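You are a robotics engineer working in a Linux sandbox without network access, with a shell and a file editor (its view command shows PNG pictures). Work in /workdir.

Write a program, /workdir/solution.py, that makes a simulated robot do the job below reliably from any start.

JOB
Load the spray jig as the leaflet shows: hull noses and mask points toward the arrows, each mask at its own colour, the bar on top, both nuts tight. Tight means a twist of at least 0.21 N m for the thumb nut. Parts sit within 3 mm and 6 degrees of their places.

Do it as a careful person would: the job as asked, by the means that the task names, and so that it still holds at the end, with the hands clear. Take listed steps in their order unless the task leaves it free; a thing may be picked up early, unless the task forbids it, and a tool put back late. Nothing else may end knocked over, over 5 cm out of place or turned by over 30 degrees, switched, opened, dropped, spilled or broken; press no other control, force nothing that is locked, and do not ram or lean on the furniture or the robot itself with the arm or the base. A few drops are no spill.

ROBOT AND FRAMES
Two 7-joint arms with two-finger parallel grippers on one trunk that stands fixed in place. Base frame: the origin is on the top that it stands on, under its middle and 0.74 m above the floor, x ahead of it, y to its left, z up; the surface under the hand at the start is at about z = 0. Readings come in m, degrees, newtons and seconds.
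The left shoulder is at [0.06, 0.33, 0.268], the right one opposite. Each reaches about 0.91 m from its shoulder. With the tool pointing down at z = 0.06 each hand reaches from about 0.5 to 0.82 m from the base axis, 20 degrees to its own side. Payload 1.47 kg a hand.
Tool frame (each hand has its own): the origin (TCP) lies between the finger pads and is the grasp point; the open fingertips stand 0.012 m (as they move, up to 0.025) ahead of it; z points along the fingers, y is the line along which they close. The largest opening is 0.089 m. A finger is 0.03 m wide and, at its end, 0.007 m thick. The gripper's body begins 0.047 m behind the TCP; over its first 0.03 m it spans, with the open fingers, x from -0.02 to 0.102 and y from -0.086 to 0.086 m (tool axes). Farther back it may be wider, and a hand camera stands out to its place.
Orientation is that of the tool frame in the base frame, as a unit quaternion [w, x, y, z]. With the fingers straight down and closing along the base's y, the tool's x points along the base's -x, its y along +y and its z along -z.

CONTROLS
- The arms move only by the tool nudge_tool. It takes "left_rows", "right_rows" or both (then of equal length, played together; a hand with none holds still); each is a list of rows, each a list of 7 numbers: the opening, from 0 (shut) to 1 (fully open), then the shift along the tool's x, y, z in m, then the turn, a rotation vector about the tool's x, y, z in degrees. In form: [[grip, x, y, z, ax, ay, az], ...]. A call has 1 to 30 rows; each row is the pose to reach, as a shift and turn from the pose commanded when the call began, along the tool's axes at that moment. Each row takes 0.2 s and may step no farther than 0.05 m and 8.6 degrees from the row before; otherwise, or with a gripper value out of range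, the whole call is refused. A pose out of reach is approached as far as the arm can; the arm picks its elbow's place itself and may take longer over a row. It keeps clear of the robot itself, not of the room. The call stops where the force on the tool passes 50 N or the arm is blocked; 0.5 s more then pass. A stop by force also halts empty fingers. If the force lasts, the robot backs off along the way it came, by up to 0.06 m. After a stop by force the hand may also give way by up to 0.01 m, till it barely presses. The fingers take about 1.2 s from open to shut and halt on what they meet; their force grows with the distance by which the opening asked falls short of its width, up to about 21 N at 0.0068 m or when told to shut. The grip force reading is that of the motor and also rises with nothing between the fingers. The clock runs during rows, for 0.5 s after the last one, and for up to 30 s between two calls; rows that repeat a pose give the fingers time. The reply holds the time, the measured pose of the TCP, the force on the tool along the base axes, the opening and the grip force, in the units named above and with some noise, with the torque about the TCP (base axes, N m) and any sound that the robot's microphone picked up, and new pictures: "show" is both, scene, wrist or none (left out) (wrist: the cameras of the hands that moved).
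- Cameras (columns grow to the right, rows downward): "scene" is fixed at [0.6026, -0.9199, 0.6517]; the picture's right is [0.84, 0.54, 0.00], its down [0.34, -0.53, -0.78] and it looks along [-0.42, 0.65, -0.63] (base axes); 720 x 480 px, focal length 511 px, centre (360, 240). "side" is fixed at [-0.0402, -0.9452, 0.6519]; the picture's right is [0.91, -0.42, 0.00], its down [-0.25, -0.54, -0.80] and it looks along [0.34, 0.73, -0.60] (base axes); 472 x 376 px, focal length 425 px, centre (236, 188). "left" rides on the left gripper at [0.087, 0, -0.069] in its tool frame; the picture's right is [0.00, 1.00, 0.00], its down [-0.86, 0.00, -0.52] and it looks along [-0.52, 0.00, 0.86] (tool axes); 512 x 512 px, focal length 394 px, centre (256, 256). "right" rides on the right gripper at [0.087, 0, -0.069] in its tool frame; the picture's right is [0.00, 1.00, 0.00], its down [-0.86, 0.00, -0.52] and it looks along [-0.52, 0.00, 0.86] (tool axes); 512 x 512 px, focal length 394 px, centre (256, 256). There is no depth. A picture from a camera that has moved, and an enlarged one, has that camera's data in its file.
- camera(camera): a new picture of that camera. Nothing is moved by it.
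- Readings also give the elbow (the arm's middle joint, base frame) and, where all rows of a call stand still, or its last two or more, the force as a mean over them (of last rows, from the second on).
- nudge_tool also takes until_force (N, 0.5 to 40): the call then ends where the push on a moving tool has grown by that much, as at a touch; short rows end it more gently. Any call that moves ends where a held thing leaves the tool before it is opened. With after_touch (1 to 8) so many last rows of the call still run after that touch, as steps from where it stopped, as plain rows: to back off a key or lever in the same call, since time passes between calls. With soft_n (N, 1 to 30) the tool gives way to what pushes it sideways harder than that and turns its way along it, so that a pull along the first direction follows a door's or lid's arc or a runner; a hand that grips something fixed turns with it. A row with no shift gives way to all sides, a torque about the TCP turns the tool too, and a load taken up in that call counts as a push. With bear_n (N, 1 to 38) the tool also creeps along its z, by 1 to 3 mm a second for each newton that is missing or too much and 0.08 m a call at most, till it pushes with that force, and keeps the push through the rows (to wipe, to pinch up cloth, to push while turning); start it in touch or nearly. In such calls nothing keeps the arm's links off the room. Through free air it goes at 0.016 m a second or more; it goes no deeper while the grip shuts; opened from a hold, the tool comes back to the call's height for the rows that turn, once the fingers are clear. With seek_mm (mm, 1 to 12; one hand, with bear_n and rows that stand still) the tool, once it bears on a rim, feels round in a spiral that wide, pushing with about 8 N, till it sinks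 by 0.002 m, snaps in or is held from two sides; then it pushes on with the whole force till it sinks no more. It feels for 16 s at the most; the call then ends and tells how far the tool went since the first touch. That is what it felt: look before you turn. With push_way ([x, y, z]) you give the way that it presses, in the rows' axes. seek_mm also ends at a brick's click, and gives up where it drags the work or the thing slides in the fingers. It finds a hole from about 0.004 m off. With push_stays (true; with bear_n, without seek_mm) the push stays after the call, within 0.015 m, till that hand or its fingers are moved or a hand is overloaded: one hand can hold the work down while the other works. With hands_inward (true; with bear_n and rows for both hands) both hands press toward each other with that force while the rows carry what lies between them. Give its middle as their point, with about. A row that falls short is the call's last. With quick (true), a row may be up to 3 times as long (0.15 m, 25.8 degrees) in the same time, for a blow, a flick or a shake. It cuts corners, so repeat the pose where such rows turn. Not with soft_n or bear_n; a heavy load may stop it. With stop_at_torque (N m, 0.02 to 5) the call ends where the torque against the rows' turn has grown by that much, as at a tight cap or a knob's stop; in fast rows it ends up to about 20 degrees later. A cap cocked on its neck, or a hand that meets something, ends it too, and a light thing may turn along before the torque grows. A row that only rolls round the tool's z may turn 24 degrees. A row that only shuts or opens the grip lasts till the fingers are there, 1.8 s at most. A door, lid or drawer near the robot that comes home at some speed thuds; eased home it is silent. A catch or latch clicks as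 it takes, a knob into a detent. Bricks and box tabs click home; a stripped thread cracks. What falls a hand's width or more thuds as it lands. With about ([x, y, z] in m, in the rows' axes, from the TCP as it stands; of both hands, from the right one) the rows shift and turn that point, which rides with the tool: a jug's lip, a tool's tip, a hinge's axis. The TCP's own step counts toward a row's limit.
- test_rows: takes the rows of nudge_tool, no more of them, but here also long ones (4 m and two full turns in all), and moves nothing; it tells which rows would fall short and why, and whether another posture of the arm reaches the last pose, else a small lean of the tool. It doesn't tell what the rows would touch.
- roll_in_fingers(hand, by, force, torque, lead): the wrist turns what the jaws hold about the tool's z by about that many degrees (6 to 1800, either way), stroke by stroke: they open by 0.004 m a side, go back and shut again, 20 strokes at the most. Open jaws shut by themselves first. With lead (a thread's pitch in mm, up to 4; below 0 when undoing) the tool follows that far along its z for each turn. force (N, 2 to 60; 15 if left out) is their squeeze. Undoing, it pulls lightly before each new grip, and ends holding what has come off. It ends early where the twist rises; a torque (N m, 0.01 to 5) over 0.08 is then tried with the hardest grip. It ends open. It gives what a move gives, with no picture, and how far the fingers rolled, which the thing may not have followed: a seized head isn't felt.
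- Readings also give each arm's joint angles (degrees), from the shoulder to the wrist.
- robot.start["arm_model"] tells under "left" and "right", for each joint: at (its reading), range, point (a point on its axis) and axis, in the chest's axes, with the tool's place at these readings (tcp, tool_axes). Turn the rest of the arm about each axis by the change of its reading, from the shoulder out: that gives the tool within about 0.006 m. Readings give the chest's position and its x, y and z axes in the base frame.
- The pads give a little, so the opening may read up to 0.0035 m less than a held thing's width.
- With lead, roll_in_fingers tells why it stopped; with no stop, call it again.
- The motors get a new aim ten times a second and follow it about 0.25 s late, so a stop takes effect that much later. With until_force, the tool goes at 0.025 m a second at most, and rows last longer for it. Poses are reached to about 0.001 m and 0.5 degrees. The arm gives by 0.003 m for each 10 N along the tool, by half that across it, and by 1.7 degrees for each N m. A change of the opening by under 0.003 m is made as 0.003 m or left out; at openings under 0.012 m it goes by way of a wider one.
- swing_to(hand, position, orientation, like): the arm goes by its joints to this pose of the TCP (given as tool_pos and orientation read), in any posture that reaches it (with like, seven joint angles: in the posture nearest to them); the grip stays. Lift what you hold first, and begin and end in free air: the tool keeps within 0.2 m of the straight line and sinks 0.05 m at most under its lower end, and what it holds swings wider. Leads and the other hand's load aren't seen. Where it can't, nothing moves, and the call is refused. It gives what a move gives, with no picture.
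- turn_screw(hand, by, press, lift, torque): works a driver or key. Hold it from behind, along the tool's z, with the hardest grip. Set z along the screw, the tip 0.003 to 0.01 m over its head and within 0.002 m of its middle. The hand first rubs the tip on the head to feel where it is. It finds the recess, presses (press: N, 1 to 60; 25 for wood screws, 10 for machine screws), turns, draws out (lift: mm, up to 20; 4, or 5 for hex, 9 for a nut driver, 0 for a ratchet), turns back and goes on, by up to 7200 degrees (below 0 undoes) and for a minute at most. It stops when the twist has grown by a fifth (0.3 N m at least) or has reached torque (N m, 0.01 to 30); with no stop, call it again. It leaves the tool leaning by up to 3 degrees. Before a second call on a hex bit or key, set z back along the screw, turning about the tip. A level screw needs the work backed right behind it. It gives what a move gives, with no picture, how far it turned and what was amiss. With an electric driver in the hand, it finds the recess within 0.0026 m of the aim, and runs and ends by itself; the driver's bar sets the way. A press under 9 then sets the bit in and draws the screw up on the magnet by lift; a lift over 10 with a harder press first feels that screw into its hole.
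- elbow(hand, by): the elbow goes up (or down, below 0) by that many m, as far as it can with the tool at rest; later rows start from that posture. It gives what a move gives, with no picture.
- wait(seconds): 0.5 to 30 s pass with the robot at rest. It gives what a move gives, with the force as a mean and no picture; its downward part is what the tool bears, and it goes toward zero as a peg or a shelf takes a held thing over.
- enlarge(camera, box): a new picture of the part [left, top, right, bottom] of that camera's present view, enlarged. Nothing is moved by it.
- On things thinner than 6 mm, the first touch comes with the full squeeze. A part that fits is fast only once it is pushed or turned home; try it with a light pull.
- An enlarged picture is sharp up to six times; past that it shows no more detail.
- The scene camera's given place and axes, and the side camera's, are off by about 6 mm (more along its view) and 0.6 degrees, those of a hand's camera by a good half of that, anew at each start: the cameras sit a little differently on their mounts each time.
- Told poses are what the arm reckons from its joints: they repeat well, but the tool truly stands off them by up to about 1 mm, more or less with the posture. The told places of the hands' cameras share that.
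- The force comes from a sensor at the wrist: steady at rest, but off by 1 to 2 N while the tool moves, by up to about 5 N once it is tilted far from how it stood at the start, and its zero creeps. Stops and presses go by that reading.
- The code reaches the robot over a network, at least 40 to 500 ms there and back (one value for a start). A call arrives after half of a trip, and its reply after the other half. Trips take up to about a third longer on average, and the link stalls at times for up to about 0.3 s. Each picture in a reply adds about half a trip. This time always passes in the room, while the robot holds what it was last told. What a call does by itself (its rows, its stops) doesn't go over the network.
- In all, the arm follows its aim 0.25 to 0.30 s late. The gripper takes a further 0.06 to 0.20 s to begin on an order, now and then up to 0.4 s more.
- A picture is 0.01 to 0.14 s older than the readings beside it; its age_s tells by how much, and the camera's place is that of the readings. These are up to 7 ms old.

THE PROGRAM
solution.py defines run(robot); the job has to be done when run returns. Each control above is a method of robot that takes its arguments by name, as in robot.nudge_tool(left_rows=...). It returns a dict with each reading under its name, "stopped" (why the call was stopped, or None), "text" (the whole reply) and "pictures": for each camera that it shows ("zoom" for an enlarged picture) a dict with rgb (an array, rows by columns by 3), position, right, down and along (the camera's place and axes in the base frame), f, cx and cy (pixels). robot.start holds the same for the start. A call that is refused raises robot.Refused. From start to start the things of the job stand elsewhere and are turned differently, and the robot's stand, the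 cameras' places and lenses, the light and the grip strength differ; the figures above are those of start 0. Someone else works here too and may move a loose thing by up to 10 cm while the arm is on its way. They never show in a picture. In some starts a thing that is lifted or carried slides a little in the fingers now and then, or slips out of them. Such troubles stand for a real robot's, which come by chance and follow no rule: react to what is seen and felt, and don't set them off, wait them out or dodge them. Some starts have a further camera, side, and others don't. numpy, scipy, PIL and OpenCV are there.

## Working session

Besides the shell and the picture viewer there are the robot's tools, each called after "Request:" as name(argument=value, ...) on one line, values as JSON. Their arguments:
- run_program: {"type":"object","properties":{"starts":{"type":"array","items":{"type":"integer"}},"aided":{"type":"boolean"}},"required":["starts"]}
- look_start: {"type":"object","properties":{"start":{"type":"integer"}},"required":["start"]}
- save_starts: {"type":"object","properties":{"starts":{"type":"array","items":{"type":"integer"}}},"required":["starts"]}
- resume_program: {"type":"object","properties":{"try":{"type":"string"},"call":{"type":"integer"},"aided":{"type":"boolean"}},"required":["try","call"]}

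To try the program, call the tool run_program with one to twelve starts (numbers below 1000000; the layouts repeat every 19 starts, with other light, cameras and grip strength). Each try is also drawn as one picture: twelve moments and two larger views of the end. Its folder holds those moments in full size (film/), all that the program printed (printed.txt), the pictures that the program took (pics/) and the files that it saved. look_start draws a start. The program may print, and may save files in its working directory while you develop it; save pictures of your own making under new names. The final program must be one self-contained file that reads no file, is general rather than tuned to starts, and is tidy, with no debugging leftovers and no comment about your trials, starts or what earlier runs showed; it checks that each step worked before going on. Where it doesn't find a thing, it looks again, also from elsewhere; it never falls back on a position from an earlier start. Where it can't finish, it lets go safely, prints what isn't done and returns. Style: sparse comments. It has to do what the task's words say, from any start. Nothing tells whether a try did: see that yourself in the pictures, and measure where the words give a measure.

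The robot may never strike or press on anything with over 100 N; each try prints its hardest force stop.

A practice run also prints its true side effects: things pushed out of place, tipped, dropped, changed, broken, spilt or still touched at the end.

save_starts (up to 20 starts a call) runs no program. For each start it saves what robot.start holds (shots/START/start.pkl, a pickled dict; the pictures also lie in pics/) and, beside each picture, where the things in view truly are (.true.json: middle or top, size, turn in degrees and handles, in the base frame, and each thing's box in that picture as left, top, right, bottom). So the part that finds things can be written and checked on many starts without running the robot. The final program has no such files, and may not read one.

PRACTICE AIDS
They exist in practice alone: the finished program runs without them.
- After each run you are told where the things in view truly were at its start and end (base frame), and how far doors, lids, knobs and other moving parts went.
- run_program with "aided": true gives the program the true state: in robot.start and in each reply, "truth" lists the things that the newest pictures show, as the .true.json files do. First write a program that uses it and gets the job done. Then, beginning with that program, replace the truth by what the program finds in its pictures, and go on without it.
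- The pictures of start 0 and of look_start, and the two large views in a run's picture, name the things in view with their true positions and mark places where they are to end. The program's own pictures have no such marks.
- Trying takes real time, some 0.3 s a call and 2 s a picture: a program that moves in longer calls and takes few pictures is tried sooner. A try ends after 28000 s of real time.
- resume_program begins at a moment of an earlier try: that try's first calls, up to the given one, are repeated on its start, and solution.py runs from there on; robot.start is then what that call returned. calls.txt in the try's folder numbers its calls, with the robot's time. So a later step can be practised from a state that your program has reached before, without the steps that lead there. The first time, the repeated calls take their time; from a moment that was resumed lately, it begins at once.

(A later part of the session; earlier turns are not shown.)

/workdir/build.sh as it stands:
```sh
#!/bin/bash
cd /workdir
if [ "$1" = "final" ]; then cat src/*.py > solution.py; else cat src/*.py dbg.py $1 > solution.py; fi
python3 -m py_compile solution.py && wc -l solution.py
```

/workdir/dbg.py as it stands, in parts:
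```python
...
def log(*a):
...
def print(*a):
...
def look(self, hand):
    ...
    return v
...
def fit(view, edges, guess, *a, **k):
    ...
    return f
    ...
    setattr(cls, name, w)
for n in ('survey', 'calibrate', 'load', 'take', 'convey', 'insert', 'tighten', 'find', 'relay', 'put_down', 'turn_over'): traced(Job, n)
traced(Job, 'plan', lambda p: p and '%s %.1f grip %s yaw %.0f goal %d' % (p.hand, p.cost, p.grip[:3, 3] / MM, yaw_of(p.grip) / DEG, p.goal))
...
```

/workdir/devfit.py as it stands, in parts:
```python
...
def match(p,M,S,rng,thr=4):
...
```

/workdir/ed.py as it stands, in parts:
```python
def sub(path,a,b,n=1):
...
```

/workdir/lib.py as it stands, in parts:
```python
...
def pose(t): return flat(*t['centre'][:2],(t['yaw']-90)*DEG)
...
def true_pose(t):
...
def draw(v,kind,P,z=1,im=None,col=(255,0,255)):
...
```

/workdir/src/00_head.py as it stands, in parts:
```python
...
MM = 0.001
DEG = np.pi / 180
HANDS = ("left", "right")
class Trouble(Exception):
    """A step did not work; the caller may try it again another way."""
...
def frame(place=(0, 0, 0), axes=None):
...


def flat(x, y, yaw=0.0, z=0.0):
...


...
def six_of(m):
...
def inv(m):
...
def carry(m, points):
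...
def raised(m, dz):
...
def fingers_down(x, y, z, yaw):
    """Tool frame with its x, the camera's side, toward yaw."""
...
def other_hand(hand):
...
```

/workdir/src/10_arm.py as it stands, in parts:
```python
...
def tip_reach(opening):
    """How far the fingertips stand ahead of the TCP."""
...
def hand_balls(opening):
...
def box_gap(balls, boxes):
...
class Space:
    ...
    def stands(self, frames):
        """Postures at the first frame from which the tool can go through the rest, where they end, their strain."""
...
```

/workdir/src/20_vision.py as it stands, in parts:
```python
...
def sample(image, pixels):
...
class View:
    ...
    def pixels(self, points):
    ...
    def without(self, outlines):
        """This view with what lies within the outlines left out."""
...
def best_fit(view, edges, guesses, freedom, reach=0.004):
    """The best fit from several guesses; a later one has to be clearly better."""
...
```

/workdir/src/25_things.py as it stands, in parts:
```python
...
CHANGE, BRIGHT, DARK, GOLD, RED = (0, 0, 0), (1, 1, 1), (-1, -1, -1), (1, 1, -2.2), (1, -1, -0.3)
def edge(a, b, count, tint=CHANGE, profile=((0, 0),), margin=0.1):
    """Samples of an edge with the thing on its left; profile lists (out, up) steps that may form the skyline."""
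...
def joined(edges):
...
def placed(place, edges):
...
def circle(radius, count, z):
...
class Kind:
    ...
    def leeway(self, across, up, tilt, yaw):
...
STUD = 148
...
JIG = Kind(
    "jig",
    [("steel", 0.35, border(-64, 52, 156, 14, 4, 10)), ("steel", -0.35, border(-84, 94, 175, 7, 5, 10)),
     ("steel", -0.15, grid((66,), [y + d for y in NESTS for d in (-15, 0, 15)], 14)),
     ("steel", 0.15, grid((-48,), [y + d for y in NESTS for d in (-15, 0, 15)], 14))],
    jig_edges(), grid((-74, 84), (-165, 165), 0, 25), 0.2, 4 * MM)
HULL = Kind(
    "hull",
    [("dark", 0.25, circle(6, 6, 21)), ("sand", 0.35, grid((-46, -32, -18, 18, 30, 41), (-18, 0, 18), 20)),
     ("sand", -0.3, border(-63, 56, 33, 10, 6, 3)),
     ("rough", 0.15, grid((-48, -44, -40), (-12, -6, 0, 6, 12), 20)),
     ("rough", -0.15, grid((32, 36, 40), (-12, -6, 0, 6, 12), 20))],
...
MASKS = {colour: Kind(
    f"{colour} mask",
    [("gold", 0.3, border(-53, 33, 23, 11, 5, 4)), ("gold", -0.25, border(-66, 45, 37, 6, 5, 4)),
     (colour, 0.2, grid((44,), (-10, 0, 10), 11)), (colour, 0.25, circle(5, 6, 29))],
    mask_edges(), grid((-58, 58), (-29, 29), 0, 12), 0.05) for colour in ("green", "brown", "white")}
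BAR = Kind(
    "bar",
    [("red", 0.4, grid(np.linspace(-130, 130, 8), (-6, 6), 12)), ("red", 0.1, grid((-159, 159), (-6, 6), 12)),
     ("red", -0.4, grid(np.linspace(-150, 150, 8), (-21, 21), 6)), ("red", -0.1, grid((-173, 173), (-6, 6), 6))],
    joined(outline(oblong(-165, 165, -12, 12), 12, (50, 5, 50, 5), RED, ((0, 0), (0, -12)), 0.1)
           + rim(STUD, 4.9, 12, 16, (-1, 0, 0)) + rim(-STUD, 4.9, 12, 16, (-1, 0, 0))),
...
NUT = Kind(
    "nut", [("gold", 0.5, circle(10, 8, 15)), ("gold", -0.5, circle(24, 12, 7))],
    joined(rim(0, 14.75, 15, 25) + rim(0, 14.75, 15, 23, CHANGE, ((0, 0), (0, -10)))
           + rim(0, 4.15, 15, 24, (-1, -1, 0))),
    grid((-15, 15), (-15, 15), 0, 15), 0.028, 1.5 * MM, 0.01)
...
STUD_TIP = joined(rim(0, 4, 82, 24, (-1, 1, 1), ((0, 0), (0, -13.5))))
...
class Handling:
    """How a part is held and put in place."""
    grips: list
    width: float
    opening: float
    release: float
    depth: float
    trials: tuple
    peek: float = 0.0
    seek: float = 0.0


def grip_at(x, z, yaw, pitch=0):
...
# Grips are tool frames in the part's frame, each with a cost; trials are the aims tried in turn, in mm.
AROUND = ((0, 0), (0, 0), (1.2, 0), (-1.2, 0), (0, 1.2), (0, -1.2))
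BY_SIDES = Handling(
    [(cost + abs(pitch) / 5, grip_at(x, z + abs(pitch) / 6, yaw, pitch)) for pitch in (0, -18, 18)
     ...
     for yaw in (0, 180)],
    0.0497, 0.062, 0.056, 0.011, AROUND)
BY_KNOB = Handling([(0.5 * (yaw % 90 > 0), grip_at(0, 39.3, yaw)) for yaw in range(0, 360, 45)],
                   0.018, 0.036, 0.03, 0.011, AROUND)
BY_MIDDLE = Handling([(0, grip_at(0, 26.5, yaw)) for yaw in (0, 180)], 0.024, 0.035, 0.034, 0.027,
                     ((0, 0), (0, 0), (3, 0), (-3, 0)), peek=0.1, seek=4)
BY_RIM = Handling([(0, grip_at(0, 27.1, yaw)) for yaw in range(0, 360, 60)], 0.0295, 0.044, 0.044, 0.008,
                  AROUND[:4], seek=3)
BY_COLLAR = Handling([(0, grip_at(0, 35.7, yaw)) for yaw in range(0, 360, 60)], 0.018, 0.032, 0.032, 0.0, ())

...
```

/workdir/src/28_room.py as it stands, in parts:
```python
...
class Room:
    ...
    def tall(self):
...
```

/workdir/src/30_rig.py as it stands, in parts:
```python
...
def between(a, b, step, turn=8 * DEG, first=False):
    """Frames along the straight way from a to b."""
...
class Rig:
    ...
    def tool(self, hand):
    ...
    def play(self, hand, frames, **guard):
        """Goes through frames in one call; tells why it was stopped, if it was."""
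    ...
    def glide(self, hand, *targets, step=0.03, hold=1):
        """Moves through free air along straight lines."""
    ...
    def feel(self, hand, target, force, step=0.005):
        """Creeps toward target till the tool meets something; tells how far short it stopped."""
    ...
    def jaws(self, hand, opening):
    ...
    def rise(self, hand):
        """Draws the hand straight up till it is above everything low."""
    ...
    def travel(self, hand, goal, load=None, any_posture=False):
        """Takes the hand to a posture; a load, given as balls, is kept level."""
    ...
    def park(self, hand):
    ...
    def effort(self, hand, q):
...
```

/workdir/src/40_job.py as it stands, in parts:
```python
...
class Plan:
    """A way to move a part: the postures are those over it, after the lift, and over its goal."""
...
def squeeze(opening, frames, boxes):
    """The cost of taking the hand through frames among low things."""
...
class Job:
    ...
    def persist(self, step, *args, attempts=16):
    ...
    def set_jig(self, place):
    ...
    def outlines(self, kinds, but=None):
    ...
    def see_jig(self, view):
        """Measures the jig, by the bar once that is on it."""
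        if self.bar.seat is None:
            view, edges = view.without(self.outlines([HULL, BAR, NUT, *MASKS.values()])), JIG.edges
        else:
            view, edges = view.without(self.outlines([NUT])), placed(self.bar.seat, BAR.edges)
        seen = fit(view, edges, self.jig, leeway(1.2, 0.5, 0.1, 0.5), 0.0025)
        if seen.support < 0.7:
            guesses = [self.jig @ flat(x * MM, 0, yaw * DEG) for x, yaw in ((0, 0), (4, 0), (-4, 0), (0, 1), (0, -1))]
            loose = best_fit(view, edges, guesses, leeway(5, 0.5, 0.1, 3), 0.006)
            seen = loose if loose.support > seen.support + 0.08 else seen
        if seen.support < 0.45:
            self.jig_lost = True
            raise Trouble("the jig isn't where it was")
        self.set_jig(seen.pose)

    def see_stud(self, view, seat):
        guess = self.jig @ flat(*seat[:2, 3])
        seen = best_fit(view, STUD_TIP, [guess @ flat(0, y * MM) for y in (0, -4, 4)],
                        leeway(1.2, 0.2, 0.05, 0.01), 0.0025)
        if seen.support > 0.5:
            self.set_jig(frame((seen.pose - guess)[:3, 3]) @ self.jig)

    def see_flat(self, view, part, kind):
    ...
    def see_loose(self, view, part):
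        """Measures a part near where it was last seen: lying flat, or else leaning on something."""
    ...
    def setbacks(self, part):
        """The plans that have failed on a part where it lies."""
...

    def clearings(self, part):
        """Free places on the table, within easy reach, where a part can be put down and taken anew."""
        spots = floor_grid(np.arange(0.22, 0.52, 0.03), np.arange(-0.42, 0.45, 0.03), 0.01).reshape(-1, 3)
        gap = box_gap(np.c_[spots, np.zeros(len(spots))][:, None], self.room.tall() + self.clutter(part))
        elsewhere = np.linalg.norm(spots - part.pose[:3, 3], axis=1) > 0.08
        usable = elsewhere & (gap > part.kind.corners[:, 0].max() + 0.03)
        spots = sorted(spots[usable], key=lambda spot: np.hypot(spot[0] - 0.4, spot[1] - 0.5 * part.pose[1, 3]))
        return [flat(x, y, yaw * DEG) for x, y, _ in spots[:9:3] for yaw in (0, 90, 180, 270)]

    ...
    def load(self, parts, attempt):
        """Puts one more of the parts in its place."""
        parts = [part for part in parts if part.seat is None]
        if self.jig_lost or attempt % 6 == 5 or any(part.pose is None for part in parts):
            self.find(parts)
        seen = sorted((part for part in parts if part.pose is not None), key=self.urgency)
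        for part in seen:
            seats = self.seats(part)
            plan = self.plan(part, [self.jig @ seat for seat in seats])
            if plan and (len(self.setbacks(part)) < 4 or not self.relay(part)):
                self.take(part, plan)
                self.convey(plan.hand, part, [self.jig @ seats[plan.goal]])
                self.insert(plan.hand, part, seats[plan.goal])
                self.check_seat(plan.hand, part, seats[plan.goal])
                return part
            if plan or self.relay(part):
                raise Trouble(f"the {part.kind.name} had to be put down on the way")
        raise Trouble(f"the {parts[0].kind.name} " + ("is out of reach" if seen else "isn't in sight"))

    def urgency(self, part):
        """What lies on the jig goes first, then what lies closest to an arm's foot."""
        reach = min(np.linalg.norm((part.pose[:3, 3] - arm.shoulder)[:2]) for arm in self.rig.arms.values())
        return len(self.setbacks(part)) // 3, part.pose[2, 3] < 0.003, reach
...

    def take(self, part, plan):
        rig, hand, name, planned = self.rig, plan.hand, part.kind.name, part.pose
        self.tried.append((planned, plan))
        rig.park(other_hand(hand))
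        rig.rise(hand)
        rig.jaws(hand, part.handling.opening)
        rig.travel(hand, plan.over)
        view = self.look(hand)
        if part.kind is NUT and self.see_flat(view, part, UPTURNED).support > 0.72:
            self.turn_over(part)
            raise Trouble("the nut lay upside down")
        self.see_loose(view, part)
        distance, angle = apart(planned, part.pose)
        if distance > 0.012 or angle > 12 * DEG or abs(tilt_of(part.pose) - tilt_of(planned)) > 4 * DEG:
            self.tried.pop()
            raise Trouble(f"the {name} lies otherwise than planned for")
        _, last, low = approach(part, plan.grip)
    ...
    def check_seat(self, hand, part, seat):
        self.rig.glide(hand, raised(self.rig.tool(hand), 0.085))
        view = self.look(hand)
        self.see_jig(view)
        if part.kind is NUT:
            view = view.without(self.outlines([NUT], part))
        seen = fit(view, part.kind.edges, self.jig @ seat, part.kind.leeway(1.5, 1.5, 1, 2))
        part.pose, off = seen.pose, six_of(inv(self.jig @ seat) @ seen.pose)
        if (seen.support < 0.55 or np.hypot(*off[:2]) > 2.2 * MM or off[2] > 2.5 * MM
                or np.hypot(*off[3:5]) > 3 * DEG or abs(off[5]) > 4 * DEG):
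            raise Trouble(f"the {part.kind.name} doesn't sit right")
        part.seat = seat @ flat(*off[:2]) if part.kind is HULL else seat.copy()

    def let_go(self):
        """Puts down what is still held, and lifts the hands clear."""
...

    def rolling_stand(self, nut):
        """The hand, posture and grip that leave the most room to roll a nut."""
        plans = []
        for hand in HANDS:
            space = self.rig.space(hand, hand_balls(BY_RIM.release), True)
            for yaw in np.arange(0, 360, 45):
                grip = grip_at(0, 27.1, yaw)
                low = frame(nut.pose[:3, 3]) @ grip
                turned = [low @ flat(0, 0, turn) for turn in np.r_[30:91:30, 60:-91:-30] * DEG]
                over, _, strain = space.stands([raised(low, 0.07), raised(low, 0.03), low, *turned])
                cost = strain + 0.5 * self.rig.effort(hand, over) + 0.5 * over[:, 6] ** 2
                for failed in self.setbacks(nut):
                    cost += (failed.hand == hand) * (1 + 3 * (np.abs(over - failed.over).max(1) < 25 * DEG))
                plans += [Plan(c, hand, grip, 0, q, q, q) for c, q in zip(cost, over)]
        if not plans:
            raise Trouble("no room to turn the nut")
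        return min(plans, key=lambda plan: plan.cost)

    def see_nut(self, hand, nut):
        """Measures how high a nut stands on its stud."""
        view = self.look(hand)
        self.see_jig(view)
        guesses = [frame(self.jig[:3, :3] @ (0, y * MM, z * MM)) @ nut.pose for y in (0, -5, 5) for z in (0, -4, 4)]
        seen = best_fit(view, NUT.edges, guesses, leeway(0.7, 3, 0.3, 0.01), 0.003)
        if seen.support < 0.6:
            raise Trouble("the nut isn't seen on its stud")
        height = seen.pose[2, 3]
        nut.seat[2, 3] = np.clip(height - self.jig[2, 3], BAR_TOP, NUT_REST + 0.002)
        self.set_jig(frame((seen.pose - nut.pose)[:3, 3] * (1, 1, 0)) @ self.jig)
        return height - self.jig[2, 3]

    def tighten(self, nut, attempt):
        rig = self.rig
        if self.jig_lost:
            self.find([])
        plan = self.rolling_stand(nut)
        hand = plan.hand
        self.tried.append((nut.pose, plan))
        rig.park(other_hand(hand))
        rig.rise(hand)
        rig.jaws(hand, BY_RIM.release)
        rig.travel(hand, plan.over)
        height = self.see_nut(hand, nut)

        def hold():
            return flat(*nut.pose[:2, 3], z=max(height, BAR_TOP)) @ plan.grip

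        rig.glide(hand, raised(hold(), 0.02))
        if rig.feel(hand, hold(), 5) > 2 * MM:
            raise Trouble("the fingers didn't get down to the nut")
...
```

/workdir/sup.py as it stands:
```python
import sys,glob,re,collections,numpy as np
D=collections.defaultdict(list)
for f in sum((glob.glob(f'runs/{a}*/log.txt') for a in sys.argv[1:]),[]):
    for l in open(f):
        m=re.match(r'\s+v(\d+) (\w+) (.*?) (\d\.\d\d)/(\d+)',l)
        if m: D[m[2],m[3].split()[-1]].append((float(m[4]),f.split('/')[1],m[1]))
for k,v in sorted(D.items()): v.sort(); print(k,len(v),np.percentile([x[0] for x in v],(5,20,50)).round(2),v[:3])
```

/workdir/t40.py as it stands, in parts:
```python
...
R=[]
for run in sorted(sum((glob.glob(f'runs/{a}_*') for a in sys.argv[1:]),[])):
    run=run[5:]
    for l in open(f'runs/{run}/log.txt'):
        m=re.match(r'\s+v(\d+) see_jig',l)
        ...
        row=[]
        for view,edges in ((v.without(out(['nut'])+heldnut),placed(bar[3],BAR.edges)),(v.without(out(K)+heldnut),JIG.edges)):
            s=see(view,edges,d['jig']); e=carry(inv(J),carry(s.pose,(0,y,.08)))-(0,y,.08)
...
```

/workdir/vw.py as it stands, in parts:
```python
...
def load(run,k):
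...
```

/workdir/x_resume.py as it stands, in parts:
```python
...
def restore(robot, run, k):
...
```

View /workdir/v/a.png

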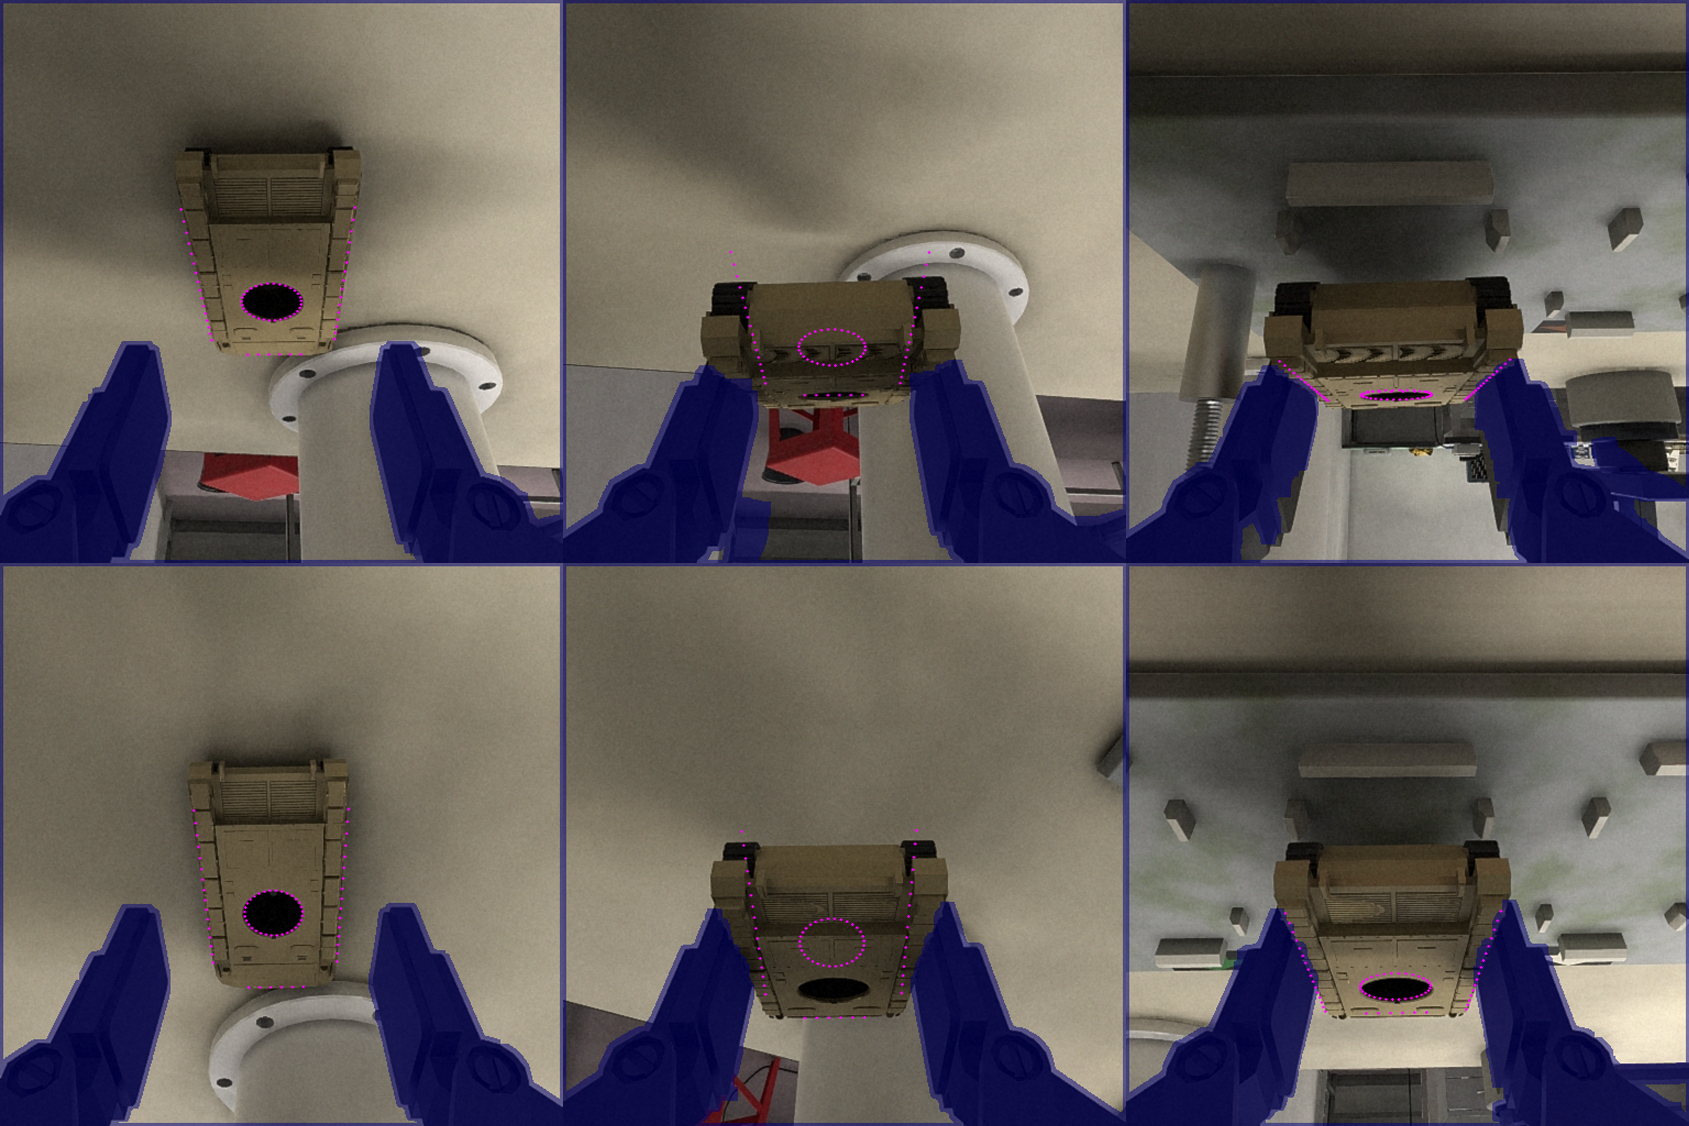

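```bash
cd /workdir && export OMP_NUM_THREADS=1 OPENBLAS_NUM_THREADS=1 && python3 - <<'E'
s=open('t40.py').read()
s=s.replace("for view,edges in ((v.without(out(['nut'])+heldnut),placed(bar[3],BAR.edges)),(v.without(out(K)+heldnut),JIG.edges)):",
"""keep=sample(v.without(out(K)+heldnut).shown,v.pixels(carry(d['jig'],JIG.edges[0][:,:1])))[:,0]>.9
        both=joined([[c[keep] for c in JIG.edges],placed(bar[3],BAR.edges)])
        for view,edges in ((v.without(out(['nut'])+heldnut),both),(v.without(out(K)+heldnut),JIG.edges)):""")
open('t42.py','w').write(s)
E
time python3 t42.py 024 028 040; cat > t43.py <<'E'
from vw import *
ims=[]
for r,k in (('040_start104',73),('024_start73',82),('028_start90',71)):
    d=load(r,k); v=d['view']
    tj=[t for t in d['truth'] if t['name']=='spray jig']
    ims.append(draw(v,JIG,true_pose(tj[0]),1.25))
cv2.imwrite('v/a.png',np.hstack(ims))
E
python3 t43.py
```

```text
262
bar support pct [0.45 0.53 0.65 0.75 0.82] mean [-0.14 -0.24  0.06] sd [0.78 0.66 0.28] dist pct [0.78 1.45 2.52 4.83]
plate support pct [0.55 0.57 0.65 0.73 0.8 ] mean [-0.17 -0.17  0.07] sd [0.66 0.65 0.27] dist pct [0.72 1.41 2.37 4.06]
024_start71 063 [ 0.66  0.32 -1.28 -0.18  0.58  0.21 -0.88 -0.05]
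024_start71 068 [ 0.68 -0.18 -0.37 -0.04  0.6  -0.31 -0.52 -0.09]
024_start71 071 [ 0.82  1.27 -2.16  0.23  0.78  1.06  0.6   0.07]
024_start72 074 [ 0.56 -0.38 -2.52 -0.12  0.77 -0.16  0.76  0.13]
024_start73 082 [ 0.65 -0.7  -0.08  0.14  0.71 -0.6  -2.64  0.53]
028_start83 094 [ 0.7  -0.27 -0.47 -0.46  0.56 -0.26 -0.34 -0.24]
028_start90 071 [ 0.71  0.7   0.62 -0.1   0.55  0.61  0.73 -0.17]
028_start90 072 [ 0.69  0.67  0.64 -0.08  0.58  0.56  0.41  0.02]
028_start90 075 [ 0.71  0.78 -0.24 -0.1   0.56  0.52  0.99 -0.22]
040_start104 073 [ 0.48  0.04 -0.02 -0.09  0.78 -0.96 -3.78  0.05]
040_start80 087 [ 0.87 -1.92 -1.12  0.44  0.81 -1.78 -1.16  0.52]
040_start80 088 [ 0.72 -1.16 -0.79  0.36  0.75 -1.85 -1.1   0.58]
040_start84 071 [ 0.63 -1.08  0.64  0.31  0.85  0.38 -4.04  0.09]
040_start84 079 [ 0.75 -2.2   0.25  0.64  0.84 -1.62 -0.48  0.56]
040_start84 081 [ 0.48 -2.12 -4.33  0.57  0.84 -1.68 -0.74  0.57]
040_start84 083 [ 0.45 -2.98 -3.77  0.42  0.85 -1.8  -0.44  0.58]
040_start84 102 [ 0.71 -2.12 -0.74  0.26  0.89 -1.3  -0.52  0.07]
real	0m24.723s
user	0m23.066s
sys	0m1.749s
```

View /workdir/v/a.png

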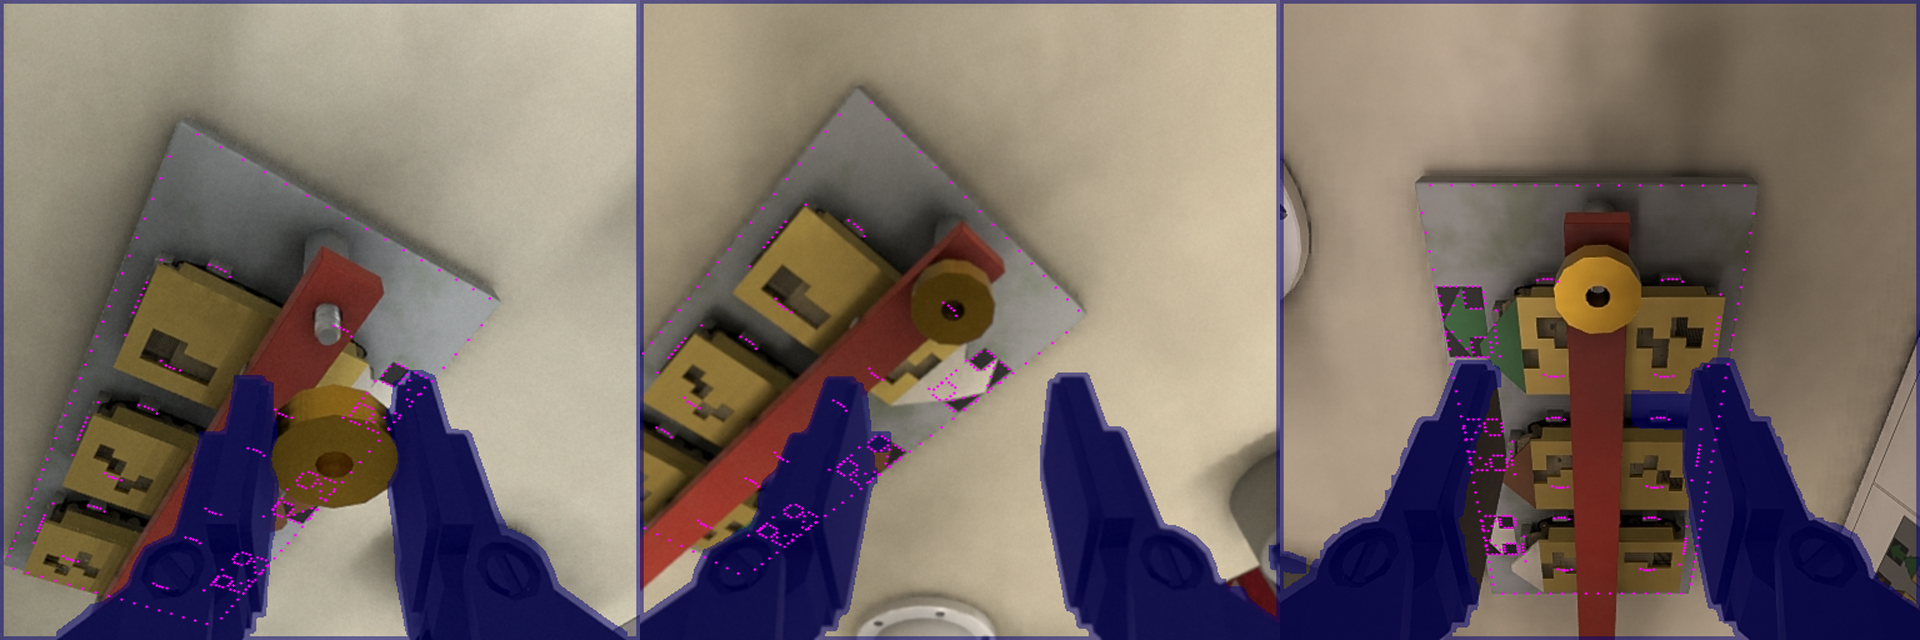

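```bash
cd /workdir && export OMP_NUM_THREADS=1 OPENBLAS_NUM_THREADS=1 && cat ed.py; python3 sup.py 024 028 040 | cut -c1-250; cat > t44.py <<'E'
from vw import *
import re,os
K={k.name:k for k in [HULL,BAR,NUT,*MASKS.values()]}
rng=np.random.default_rng(0)
END=joined(edge((12,17,68.5),(-12,17,68.5),12,RED,((0,0),(0,-12)))+edge((12,-20,68.5),(12,17,68.5),6,RED,((0,0),(0,-12)))+edge((-12,17,68.5),(-12,-20,68.5),6,RED,((0,0),(0,-12))))
R=[]
for run in sorted(sum((glob.glob(f'runs/{a}_*') for a in sys.argv[1:]),[])):
    run=run[5:]
    for l in open(f'runs/{run}/log.txt'):
        m=re.match(r'\s+v(\d+) see_stud',l)
        if not m: continue
        d=load(run,int(m[1])); v=d['view']
        tj=[t for t in d['truth'] if t['name']=='spray jig']
        if not tj: continue
        J=true_pose(tj[0]); s=np.sign(carry(inv(J),v.tool[:3,3])[1])
        S=J@flat(0,s*STUD*MM,0 if s>0 else np.pi)
        for rep in range(4):
            G=S@flat(*rng.normal(size=2)*(1.5,3.5)*MM*(rep>0))
            row=[]
            for edges in (STUD_TIP,joined([STUD_TIP,END])):
                f=best_fit(v,edges,[G@flat(x*MM,y*MM) for x in (0,-3,3) for y in (0,-4,4,-8,8)],leeway(1.2,0.2,0.05,0.01),0.0025)
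                row+=[f.support,*six_of(inv(S)@f.pose)[:2]/MM]
            R.append((run,m[1],rep,row))
A=np.array([r[3] for r in R]); print(len(A))
for n,B in (('tip',A[:,:3]),('tip+end',A[:,3:])):
    print(n,'support pct',np.percentile(B[:,0],(0,1,5,20,50)),'mean',B[:,1:].mean(0),'sd',B[:,1:].std(0),'dist pct',np.percentile(np.hypot(B[:,1],B[:,2]),(50,90,99,100)))
for r in R:
    if np.hypot(*r[3][1:3])>2.2 or np.hypot(*r[3][4:6])>2.2 or min(r[3][0],r[3][3])<.55: print(*r[:3],np.array(r[3]))
E
time python3 t44.py 024 028 040
```

```text
def sub(path,a,b,n=1):
    s=open(path).read(); assert s.count(a)==n,(path,a,s.count(a)); open(path,'w').write(s.replace(a,b))
A,V,T,O,R,J=('src/10_arm.py','src/20_vision.py','src/25_things.py','src/28_room.py','src/30_rig.py','src/40_job.py')
('check_seat', 'bar') 31 [0.9  0.9  0.92] [(0.89, '024_start69', '071'), (0.89, '040_start76', '056'), (0.9, '024_start57', '074')]
('check_seat', 'hull') 96 [0.89 0.9  0.93] [(0.86, '040_start76', '026'), (0.86, '040_start89', '032'), (0.88, '028_start81', '026')]
('check_seat', 'mask') 96 [0.93 0.96 0.99] [(0.82, '024_start73', '050'), (0.9, '040_start94', '066'), (0.91, '024_start71', '038')]
('check_seat', 'nut') 63 [0.92 0.96 0.99] [(0.74, '040_start84', '083'), (0.85, '040_start76', '070'), (0.89, '028_start86', '070')]
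('see_held', 'bar') 106 [0.85 0.87 0.88] [(0.83, '024_start60', '081'), (0.83, '028_start90', '054'), (0.84, '024_start57', '071')]
('see_held', 'hull') 313 [0.82 0.87 0.9 ] [(0.3, '028_start83', '029'), (0.44, '024_start75', '017'), (0.55, '040_start94', '017')]
('see_held', 'mask') 290 [0.78 0.88 0.92] [(0.73, '024_start72', '042'), (0.73, '024_start75', '051'), (0.73, '028_start86', '042')]
('see_held', 'nut') 199 [0.95 0.97 0.98] [(0.72, '040_start84', '094'), (0.88, '028_start85', '089'), (0.88, '028_start85', '105')]
('see_jig', 'jig') 728 [0.76 0.83 0.91] [(0.45, '028_start86', '073'), (0.58, '040_start80', '088'), (0.59, '040_start76', '068')]
('see_loose', 'bar') 35 [0.9  0.91 0.92] [(0.89, '040_start76', '051'), (0.89, '040_start92', '053'), (0.9, '024_start57', '069')]
('see_loose', 'hull') 127 [0.79 0.81 0.86] [(0.0, '024_start72', '022'), (0.0, '028_start85', '028'), (0.1, '028_start78', '022')]
('see_loose', 'mask') 117 [0.83 0.98 1.  ] [(0.77, '024_start57', '051'), (0.78, '040_start76', '045'), (0.79, '024_start58', '045')]
('see_loose', 'nut') 96 [0.71 0.78 0.97] [(0.68, '024_start74', '147'), (0.69, '024_start74', '125'), (0.69, '024_start74', '130')]
('see_nut', 'nut') 138 [0.96 0.97 1.  ] [(0.45, '028_start86', '073'), (0.95, '028_start78', '087'), (0.95, '028_start83', '091')]
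('see_stud', 'jig') 65 [0.11 0.71 0.88] [(0.0, '040_start104', '073'), (0.0, '040_start84', '077'), (0.0, '040_start84', '079')]
256
tip support pct [0.   0.38 0.67 0.75 0.88] mean [-0.19 -0.  ] sd [0.71 1.11] dist pct [ 0.68  1.26  5.08 13.23]
tip+end support pct [0.31 0.44 0.56 0.62 0.73] mean [-0.34 -0.17] sd [0.67 0.94] dist pct [0.9  1.72 3.8  5.56]
024_start60 087 0 [ 0.75 -0.04 -0.33  0.52 -1.01 -3.93]
024_start60 087 1 [ 0.71 -0.45 -0.9   0.6  -1.41 -1.88]
024_start60 087 2 [ 0.67 -0.51 -0.81  0.54 -1.12 -3.94]
024_start60 087 3 [ 0.67  0.07 -0.13  0.65 -1.32 -1.88]
024_start69 075 0 [ 0.71  0.08  0.77  0.54 -1.23  1.39]
024_start69 075 2 [ 0.67 -0.03  0.85  0.54 -1.21  1.42]
024_start69 075 3 [ 0.71  0.14  0.79  0.54 -1.24  1.39]
028_start83 073 3 [ 0.38 -4.31 -3.98  0.75  0.55 -0.47]
028_start93 071 3 [  0.     0.84 -13.2    0.31   0.13  -5.56]
040_start79 060 0 [ 0.67 -0.21 -0.42  0.54 -0.55 -3.55]
040_start91 060 0 [ 0.75  0.01 -0.05  0.33 -0.04 -0.1 ]
040_start91 068 3 [ 0.21 -5.53 -6.36  0.33 -3.43  0.75]
040_start94 084 0 [ 0.58 -0.33  0.06  0.54 -1.4  -1.02]
040_start94 084 1 [ 0.54 -0.66  0.58  0.52 -0.86 -1.06]
040_start94 084 2 [ 0.38  3.81 -2.26  0.6  -1.31 -1.05]
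040_start94 084 3 [ 0.71 -0.63  0.27  0.54 -0.88 -1.08]
real	0m21.133s
user	0m20.958s
sys	0m0.168s
```

```bash
cd /workdir && export OMP_NUM_THREADS=1 OPENBLAS_NUM_THREADS=1 && cp -r src src_v2 && python3 - <<'E'
from ed import *
sub(J,'''        """Measures the jig, by the bar once that is on it."""
        if self.bar.seat is None:
            view, edges = view.without(self.outlines([HULL, BAR, NUT, *MASKS.values()])), JIG.edges
        else:
            view, edges = view.without(self.outlines([NUT])), placed(self.bar.seat, BAR.edges)
        seen = fit(view, edges, self.jig, leeway(1.2, 0.5, 0.1, 0.5), 0.0025)
        if seen.support < 0.7:
            guesses = [self.jig @ flat(x * MM, 0, yaw * DEG) for x, yaw in ((0, 0), (4, 0), (-4, 0), (0, 1), (0, -1))]
            loose = best_fit(view, edges, guesses, leeway(5, 0.5, 0.1, 3), 0.006)
            seen = loose if loose.support > seen.support + 0.08 else seen
        if seen.support < 0.45:
''','''        view = view.without(self.outlines([HULL, BAR, NUT, *MASKS.values()]))
        seen = fit(view, JIG.edges, self.jig, leeway(1.2, 0.5, 0.1, 0.5), 0.0025)
        if seen.support < 0.7:
            nudges = ((0, 0, 0), (4, 0, 0), (-4, 0, 0), (0, 4, 0), (0, -4, 0), (0, 0, 1), (0, 0, -1))
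            guesses = [self.jig @ flat(x * MM, y * MM, yaw * DEG) for x, y, yaw in nudges]
            loose = best_fit(view, JIG.edges, guesses, leeway(5, 0.5, 0.1, 3), 0.006)
            seen = loose if loose.support > seen.support + 0.08 else seen
        if seen.support < 0.4:
''')
sub(J,'''        seen = best_fit(view, STUD_TIP, [guess @ flat(0, y * MM) for y in (0, -4, 4)],
                        leeway(1.2, 0.2, 0.05, 0.01), 0.0025)
        if seen.support > 0.5:
            self.set_jig(frame((seen.pose - guess)[:3, 3]) @ self.jig)
''','''        guesses = [guess @ flat(x * MM, y * MM) for x in (0, -3, 3) for y in (0, -4, 4, -8, 8)]
        seen = best_fit(view, STUD_TIP, guesses, leeway(1.2, 0.2, 0.05, 0.01), 0.0025)
        if seen.support < 0.5:
            raise Trouble("the stud isn't seen")
        self.set_jig(frame((seen.pose - guess)[:3, 3]) @ self.jig)
''')
sub(J,'''        self.rig.glide(hand, raised(self.rig.tool(hand), 0.085))
        view = self.look(hand)
        self.see_jig(view)
        if part.kind is NUT:
            view = view.without(self.outlines([NUT], part))
        seen = fit(view, part.kind.edges, self.jig @ seat, part.kind.leeway(1.5, 1.5, 1, 2))
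        part.pose, off = seen.pose, six_of(inv(self.jig @ seat) @ seen.pose)
        if (seen.support < 0.55 or np.hypot(*off[:2]) > 2.2 * MM or off[2] > 2.5 * MM
''','''        released = self.rig.tool(hand) @ inv(part.grip)
        self.rig.glide(hand, raised(self.rig.tool(hand), 0.085))
        view = self.look(hand)
        if part.kind is not NUT:
            self.see_jig(view)
        seen = best_fit(view, part.kind.edges, [self.jig @ seat, released], part.kind.leeway(1.5, 1.5, 1, 2))
        part.pose, off = seen.pose, six_of(inv(self.jig @ seat) @ seen.pose)
        if (seen.support < 0.55 or np.hypot(*off[:2]) > (4 if part.kind is NUT else 2.2) * MM or off[2] > 2.5 * MM
''')
sub(J,'''                raise Trouble(f"the {part.kind.name} had to be put down on the way")
        raise Trouble(f"the {parts[0].kind.name} " + ("is out of reach" if seen else "isn't in sight"))
''','''                raise Trouble(f"the {part.kind.name} had to be put down on the way")
        if not seen:
            raise Trouble(f"the {parts[0].kind.name} isn't in sight")
        self.drag(seen[0])
        raise Trouble(f"the {seen[0].kind.name} had to be slid clear")
''')
sub(J,'''    def take(self, part, plan):
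        rig, hand, name, planned = self.rig, plan.hand, part.kind.name, part.pose
        self.tried.append((planned, plan))
        rig.park(other_hand(hand))
        rig.rise(hand)
        rig.jaws(hand, part.handling.opening)
        rig.travel(hand, plan.over)
        view = self.look(hand)
''','''    def go_over(self, part, plan):
        self.tried.append((part.pose, plan))
        self.rig.park(other_hand(plan.hand))
        self.rig.rise(plan.hand)
        self.rig.jaws(plan.hand, part.handling.opening)
        self.rig.travel(plan.hand, plan.over)

    def drag(self, part):
        """Presses on a part that the fingers can't get round, and slides it to where there is more room."""
        rig, clutter, balls = self.rig, self.clutter(part), part.balls(inv(part.pose))
        shifts = circle(45, 24, 0)
        gaps = np.array([box_gap(balls + share * np.c_[shifts, np.zeros(24)][:, None], clutter + self.room.tall())
                         for share in (0, 0.25, 0.5, 0.75, 1)])
        scrape = np.maximum(0, np.minimum(gaps[0], 0) - gaps.min(0))
        remoteness = np.linalg.norm(part.pose[:3, 3] + shifts - (0.35, 0, 0), axis=1)
        shift = frame(shifts[np.argmax(np.minimum(gaps[-1], 0.03) - 5 * scrape - 0.1 * remoteness)])

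        def way(grip):
            press = fingers_down(*carry(part.pose, (0, 0, part.kind.edges[0][..., 2].max())), 0) @ inv(grip)
            return [raised(press, 0.08), raised(press, 0.02), press, shift @ press, raised(shift @ press, 0.08)]

        grips = [flat(0, 0, yaw * DEG, tip_reach(0)) for yaw in range(0, 360, 30)]
        plan = self.stand(part, grips, way, lambda frames: squeeze(0, frames, clutter))
        self.go_over(part, plan)
        self.see_loose(self.look(plan.hand), part)
        rig.jaws(plan.hand, 0.0)
        above, near, press, _, _ = way(plan.grip)
        rig.glide(plan.hand, above, near)
        if abs(rig.feel(plan.hand, raised(press, -0.006), 4) - 0.006) > 0.005:
            raise Trouble(f"the fingers didn't meet the {part.kind.name}")
        rig.play(plan.hand, between(rig.aim[plan.hand], shift @ rig.aim[plan.hand], 0.003), bear_n=5)
        part.pose = shift @ part.pose

    def take(self, part, plan):
        rig, hand, name, planned = self.rig, plan.hand, part.kind.name, part.pose
        self.go_over(part, plan)
        view = self.look(hand)
''')
sub(J,'''    def clearings(self, part):''','''    def stand(self, part, grips, way, price):
        """The hand, grip and posture with the most room to go through way(grip) at a part."""
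        plans = []
        for hand in HANDS:
            space = self.rig.space(hand, hand_balls(part.handling.opening), True)
            for grip in grips:
                over, _, strain = space.stands(way(grip))
                cost = strain + price(way(grip)) + 0.5 * self.rig.effort(hand, over) + 0.5 * over[:, 6] ** 2
                for failed in self.setbacks(part):
                    cost += (failed.hand == hand) * (1 + 3 * (np.abs(over - failed.over).max(1) < 25 * DEG))
                plans += [Plan(c, hand, grip, 0, q, q, q) for c, q in zip(cost, over) if c < np.inf]
        if not plans:
            raise Trouble(f"there is no room for a hand at the {part.kind.name}")
        return min(plans, key=lambda plan: plan.cost)

    def clearings(self, part):''')
s=open(J).read()
a=s.index("    def rolling_stand"); b=s.index("    def see_nut")
open(J,'w').write(s[:a]+s[b:])
sub(J,'''        plan = self.rolling_stand(nut)
        hand = plan.hand
        self.tried.append((nut.pose, plan))
        rig.park(other_hand(hand))
        rig.rise(hand)
        rig.jaws(hand, BY_RIM.release)
        rig.travel(hand, plan.over)
        height = self.see_nut(hand, nut)
''','''
        def way(grip):
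            low = frame(nut.pose[:3, 3]) @ grip
            turned = [low @ flat(0, 0, turn) for turn in np.r_[30:91:30, 60:-91:-30] * DEG]
            return [raised(low, 0.07), raised(low, 0.03), low, *turned]

        plan = self.stand(nut, [grip_at(0, 27.1, yaw) for yaw in range(0, 360, 45)], way, lambda frames: 0)
        self.go_over(nut, plan)
        hand = plan.hand
        height = self.see_nut(hand, nut)
''')
sub(T,'''AROUND = ((0, 0), (0, 0), (1.2, 0), (-1.2, 0), (0, 1.2), (0, -1.2))
''','''AROUND = np.array([(0, 0), (0, 0), (1, 0), (-1, 0), (0, 0.8), (0, -0.8)])
''')
sub(T,"0.0497, 0.062, 0.056, 0.011, AROUND)","0.0497, 0.062, 0.056, 0.011, 3 * AROUND)")
sub(T,"0.018, 0.036, 0.03, 0.011, AROUND)","0.018, 0.036, 0.03, 0.011, 2 * AROUND)")
sub(T,"((0, 0), (0, 0), (3, 0), (-3, 0)), peek","3 * AROUND[:4], peek")
sub(T,"AROUND[:4], seek=3)","1.2 * AROUND[:4], seek=3)")
sub(T,"    trials: tuple\n","    trials: np.ndarray\n")
sub(T,"0.018, 0.032, 0.032, 0.0, ())","0.018, 0.032, 0.032, 0.0, AROUND[:0])")
E
sed -i "s/'put_down', 'turn_over')/'put_down', 'turn_over', 'drag')/" dbg.py
grep -h "stopped .* above" runs/0{17,18,22,24,28,40}_*/printed.txt | sort | uniq -c
cat > x1.py <<'E'
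def run(robot):
    job = restore(robot, '040_start77', 62)
    job.persist(job.load, [job.bar], attempts=5)
    job.let_go()
E
cat x_resume.py x1.py > x2.py; ./build.sh x2.py; sed -n 240,258p runs/040_start77/calls.txt
```

```text
      1 the bar stopped 11 mm above its place
      1 the bar stopped 24 mm above its place
      2 the bar stopped 25 mm above its place
      1 the bar stopped 26 mm above its place
      1 the bar stopped 3 mm above its place
      1 the bar stopped 7 mm above its place
      2 the hull stopped 3 mm above its place
      4 the hull stopped 4 mm above its place
      2 the hull stopped 6 mm above its place
      3 the hull stopped 7 mm above its place
      2 the hull stopped 8 mm above its place
      9 the nut stopped 4 mm above its place
      5 the nut stopped 5 mm above its place
      2 the nut stopped 6 mm above its place
1874 solution.py
240 406.0 s nudge_tool
241 406.9 s nudge_tool
242 408.2 s nudge_tool
243 410.5 s nudge_tool
244 411.6 s nudge_tool
245 413.4 s nudge_tool
246 415.4 s nudge_tool
247 417.0 s swing_to
248 418.6 s swing_to
249 420.3 s nudge_tool
250 421.2 s nudge_tool
251 423.5 s nudge_tool
252 424.4 s nudge_tool
253 426.7 s nudge_tool
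254 427.6 s nudge_tool
255 429.9 s nudge_tool
256 430.9 s nudge_tool
257 434.5 s nudge_tool
258 435.4 s nudge_tool
```

Request:
resume_program(try="040_start77", call=256, aided=true)

```text
start 77: the program ran to its end; ended at 502 s after 44 calls; force stops 0; side effects: none; picture: runs/041_start77/film.png
truly, at the start (base frame, m): spray jig middle [0.312, 0.08, 0.041], turned -90.0 degrees; plain sand casting middle [0.514, 0.414, 0.011], turned 90.0 degrees; green spray mask middle [0.242, -0.318, 0.015], turned -30.0 degrees; plain sand casting middle [0.241, 0.362, 0.011], turned -49.0 degrees; brown spray mask middle [0.257, -0.179, 0.015], turned 2.0 degrees; plain sand casting middle [0.423, 0.557, 0.011], turned 86.0 degrees; white spray mask middle [0.352, -0.253, 0.015], turned 12.0 degrees; clamp bar middle [0.446, 0.08, 0.006], turned -92.0 degrees; thumb nut middle [0.379, 0.348, 0.008], turned -71.0 degrees; thumb nut middle [0.373, -0.143, 0.008], turned 57.0 degrees; spray jig leaflet middle [0.615, 0.08, 0.133], turned -90.0 degrees; green paint jar middle [0.656, -0.24, 0.036], turned -102.0 degrees; brown paint jar middle [0.668, -0.315, 0.036], turned -88.0 degrees; white paint jar middle [0.656, -0.39, 0.036], turned -74.0 degrees
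truly, at the end (base frame, m): spray jig middle [0.312, 0.08, 0.041], turned -90.0 degrees; plain sand casting middle [0.321, -0.01, 0.025], turned -90.0 degrees; green spray mask middle [0.318, 0.17, 0.042], turned -90.0 degrees; plain sand casting middle [0.321, 0.17, 0.025], turned -90.0 degrees; brown spray mask middle [0.317, 0.08, 0.042], turned -90.0 degrees; plain sand casting middle [0.321, 0.08, 0.025], turned -90.0 degrees; white spray mask middle [0.318, -0.01, 0.042], turned -90.0 degrees; clamp bar middle [0.318, 0.08, 0.063], turned -90.0 degrees; thumb nut middle [0.379, 0.348, 0.008], turned -71.0 degrees; thumb nut middle [0.373, -0.143, 0.008], turned 57.0 degrees; spray jig leaflet middle [0.615, 0.08, 0.133], turned -90.0 degrees
load: the bar had to be slid clear
load: the bar lies otherwise than planned for
```

```bash
cd /workdir && cut -c1-220 runs/041_start77/log.txt | head -40
```

```text
#0 t=431 load  {'attempt': 0}
#0 t=431 find  
#8 t=444 plan bar 
#8 t=444 relay bar 
#8 t=444 plan bar 
#8 t=444 drag bar 
      v005 see_loose bar 0.84/3 moved [-23.    1.5   0.2] [-0.  -0.1 -0.6] 
   #15 t=457 nudge_tool: stopped in row 6 (right hand): touch
   #15 feel -> 3.6 mm (0.0s)
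>>> load: the bar had to be slid clear
#17 t=462 load  {'attempt': 1}
#17 t=462 plan bar 
   #17 plan -> right 2.3 grip [ 0.   0.  26.5] yaw 0 goal 0 (0.2s)
#17 t=462 take bar 
      v006 see_loose bar 1.00/1 moved [28.1  1.1  0.3] [-0.  -0.1  1.2] err [-0.3  0.6  0.6] [  0.3  -0.  180. ]
>>> load: the bar lies otherwise than planned for
#20 t=466 load  {'attempt': 2}
#20 t=466 plan bar 
   #20 plan -> right 2.2 grip [ 0.   0.  26.5] yaw 0 goal 0 (0.2s)
#20 t=466 take bar 
      v007 see_loose bar 0.92/1 moved [-0.7  0.3  0.1] [ 0. -0. -0.] err [0.4 0.3 0.7] [  0.4  -0.  180. ]
   #26 feel -> -0.1 mm (0.0s)
      v009 see_held bar 0.91/1 moved [ 0.  -0.1 -2.1] [-0.  -0.2 -0.3] err [-0.2  0.4 -1.1] [  0.5  -0.4 179.8]
#30 t=481 convey right bar 
#31 t=483 insert right bar 
      v010 see_held bar 0.86/12 moved [ 0.  0. -0.] [ 0. -0. -0.] err [-0.3  0.9  0.8] [ -0.2   0.  180. ]
      v010 see_jig jig 0.73/1 moved [-0.2  0.2  0.4] [ 0.   0.  -0.1] err [-0.4  0.1 -0.2] [ 0.  0. -0.]
      v011 see_held bar 0.89/1 moved [-0.   0.  -3.1] [-0.   0.1 -0. ] err [-0.4  0.9  1. ] [   0.3    0.2 -180. ]
   #41 t=498 nudge_tool: stopped in row 17 (right hand): touch
   #41 feel -> 3.6 mm (0.0s)
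      v012 see_jig jig 0.83/1 moved [-0.2 -0.4  0.3] [0.  0.  0.1] err [-0.6 -0.4  0.1] [0.  0.  0.1]
      v012 check_seat bar 0.94/2 moved [ 0.2 -1.1  0.4] [ 0.1 -0.2 -0. ] err [-0.2  0.5 -0.3] [  0.4   0.1 180. ]
```

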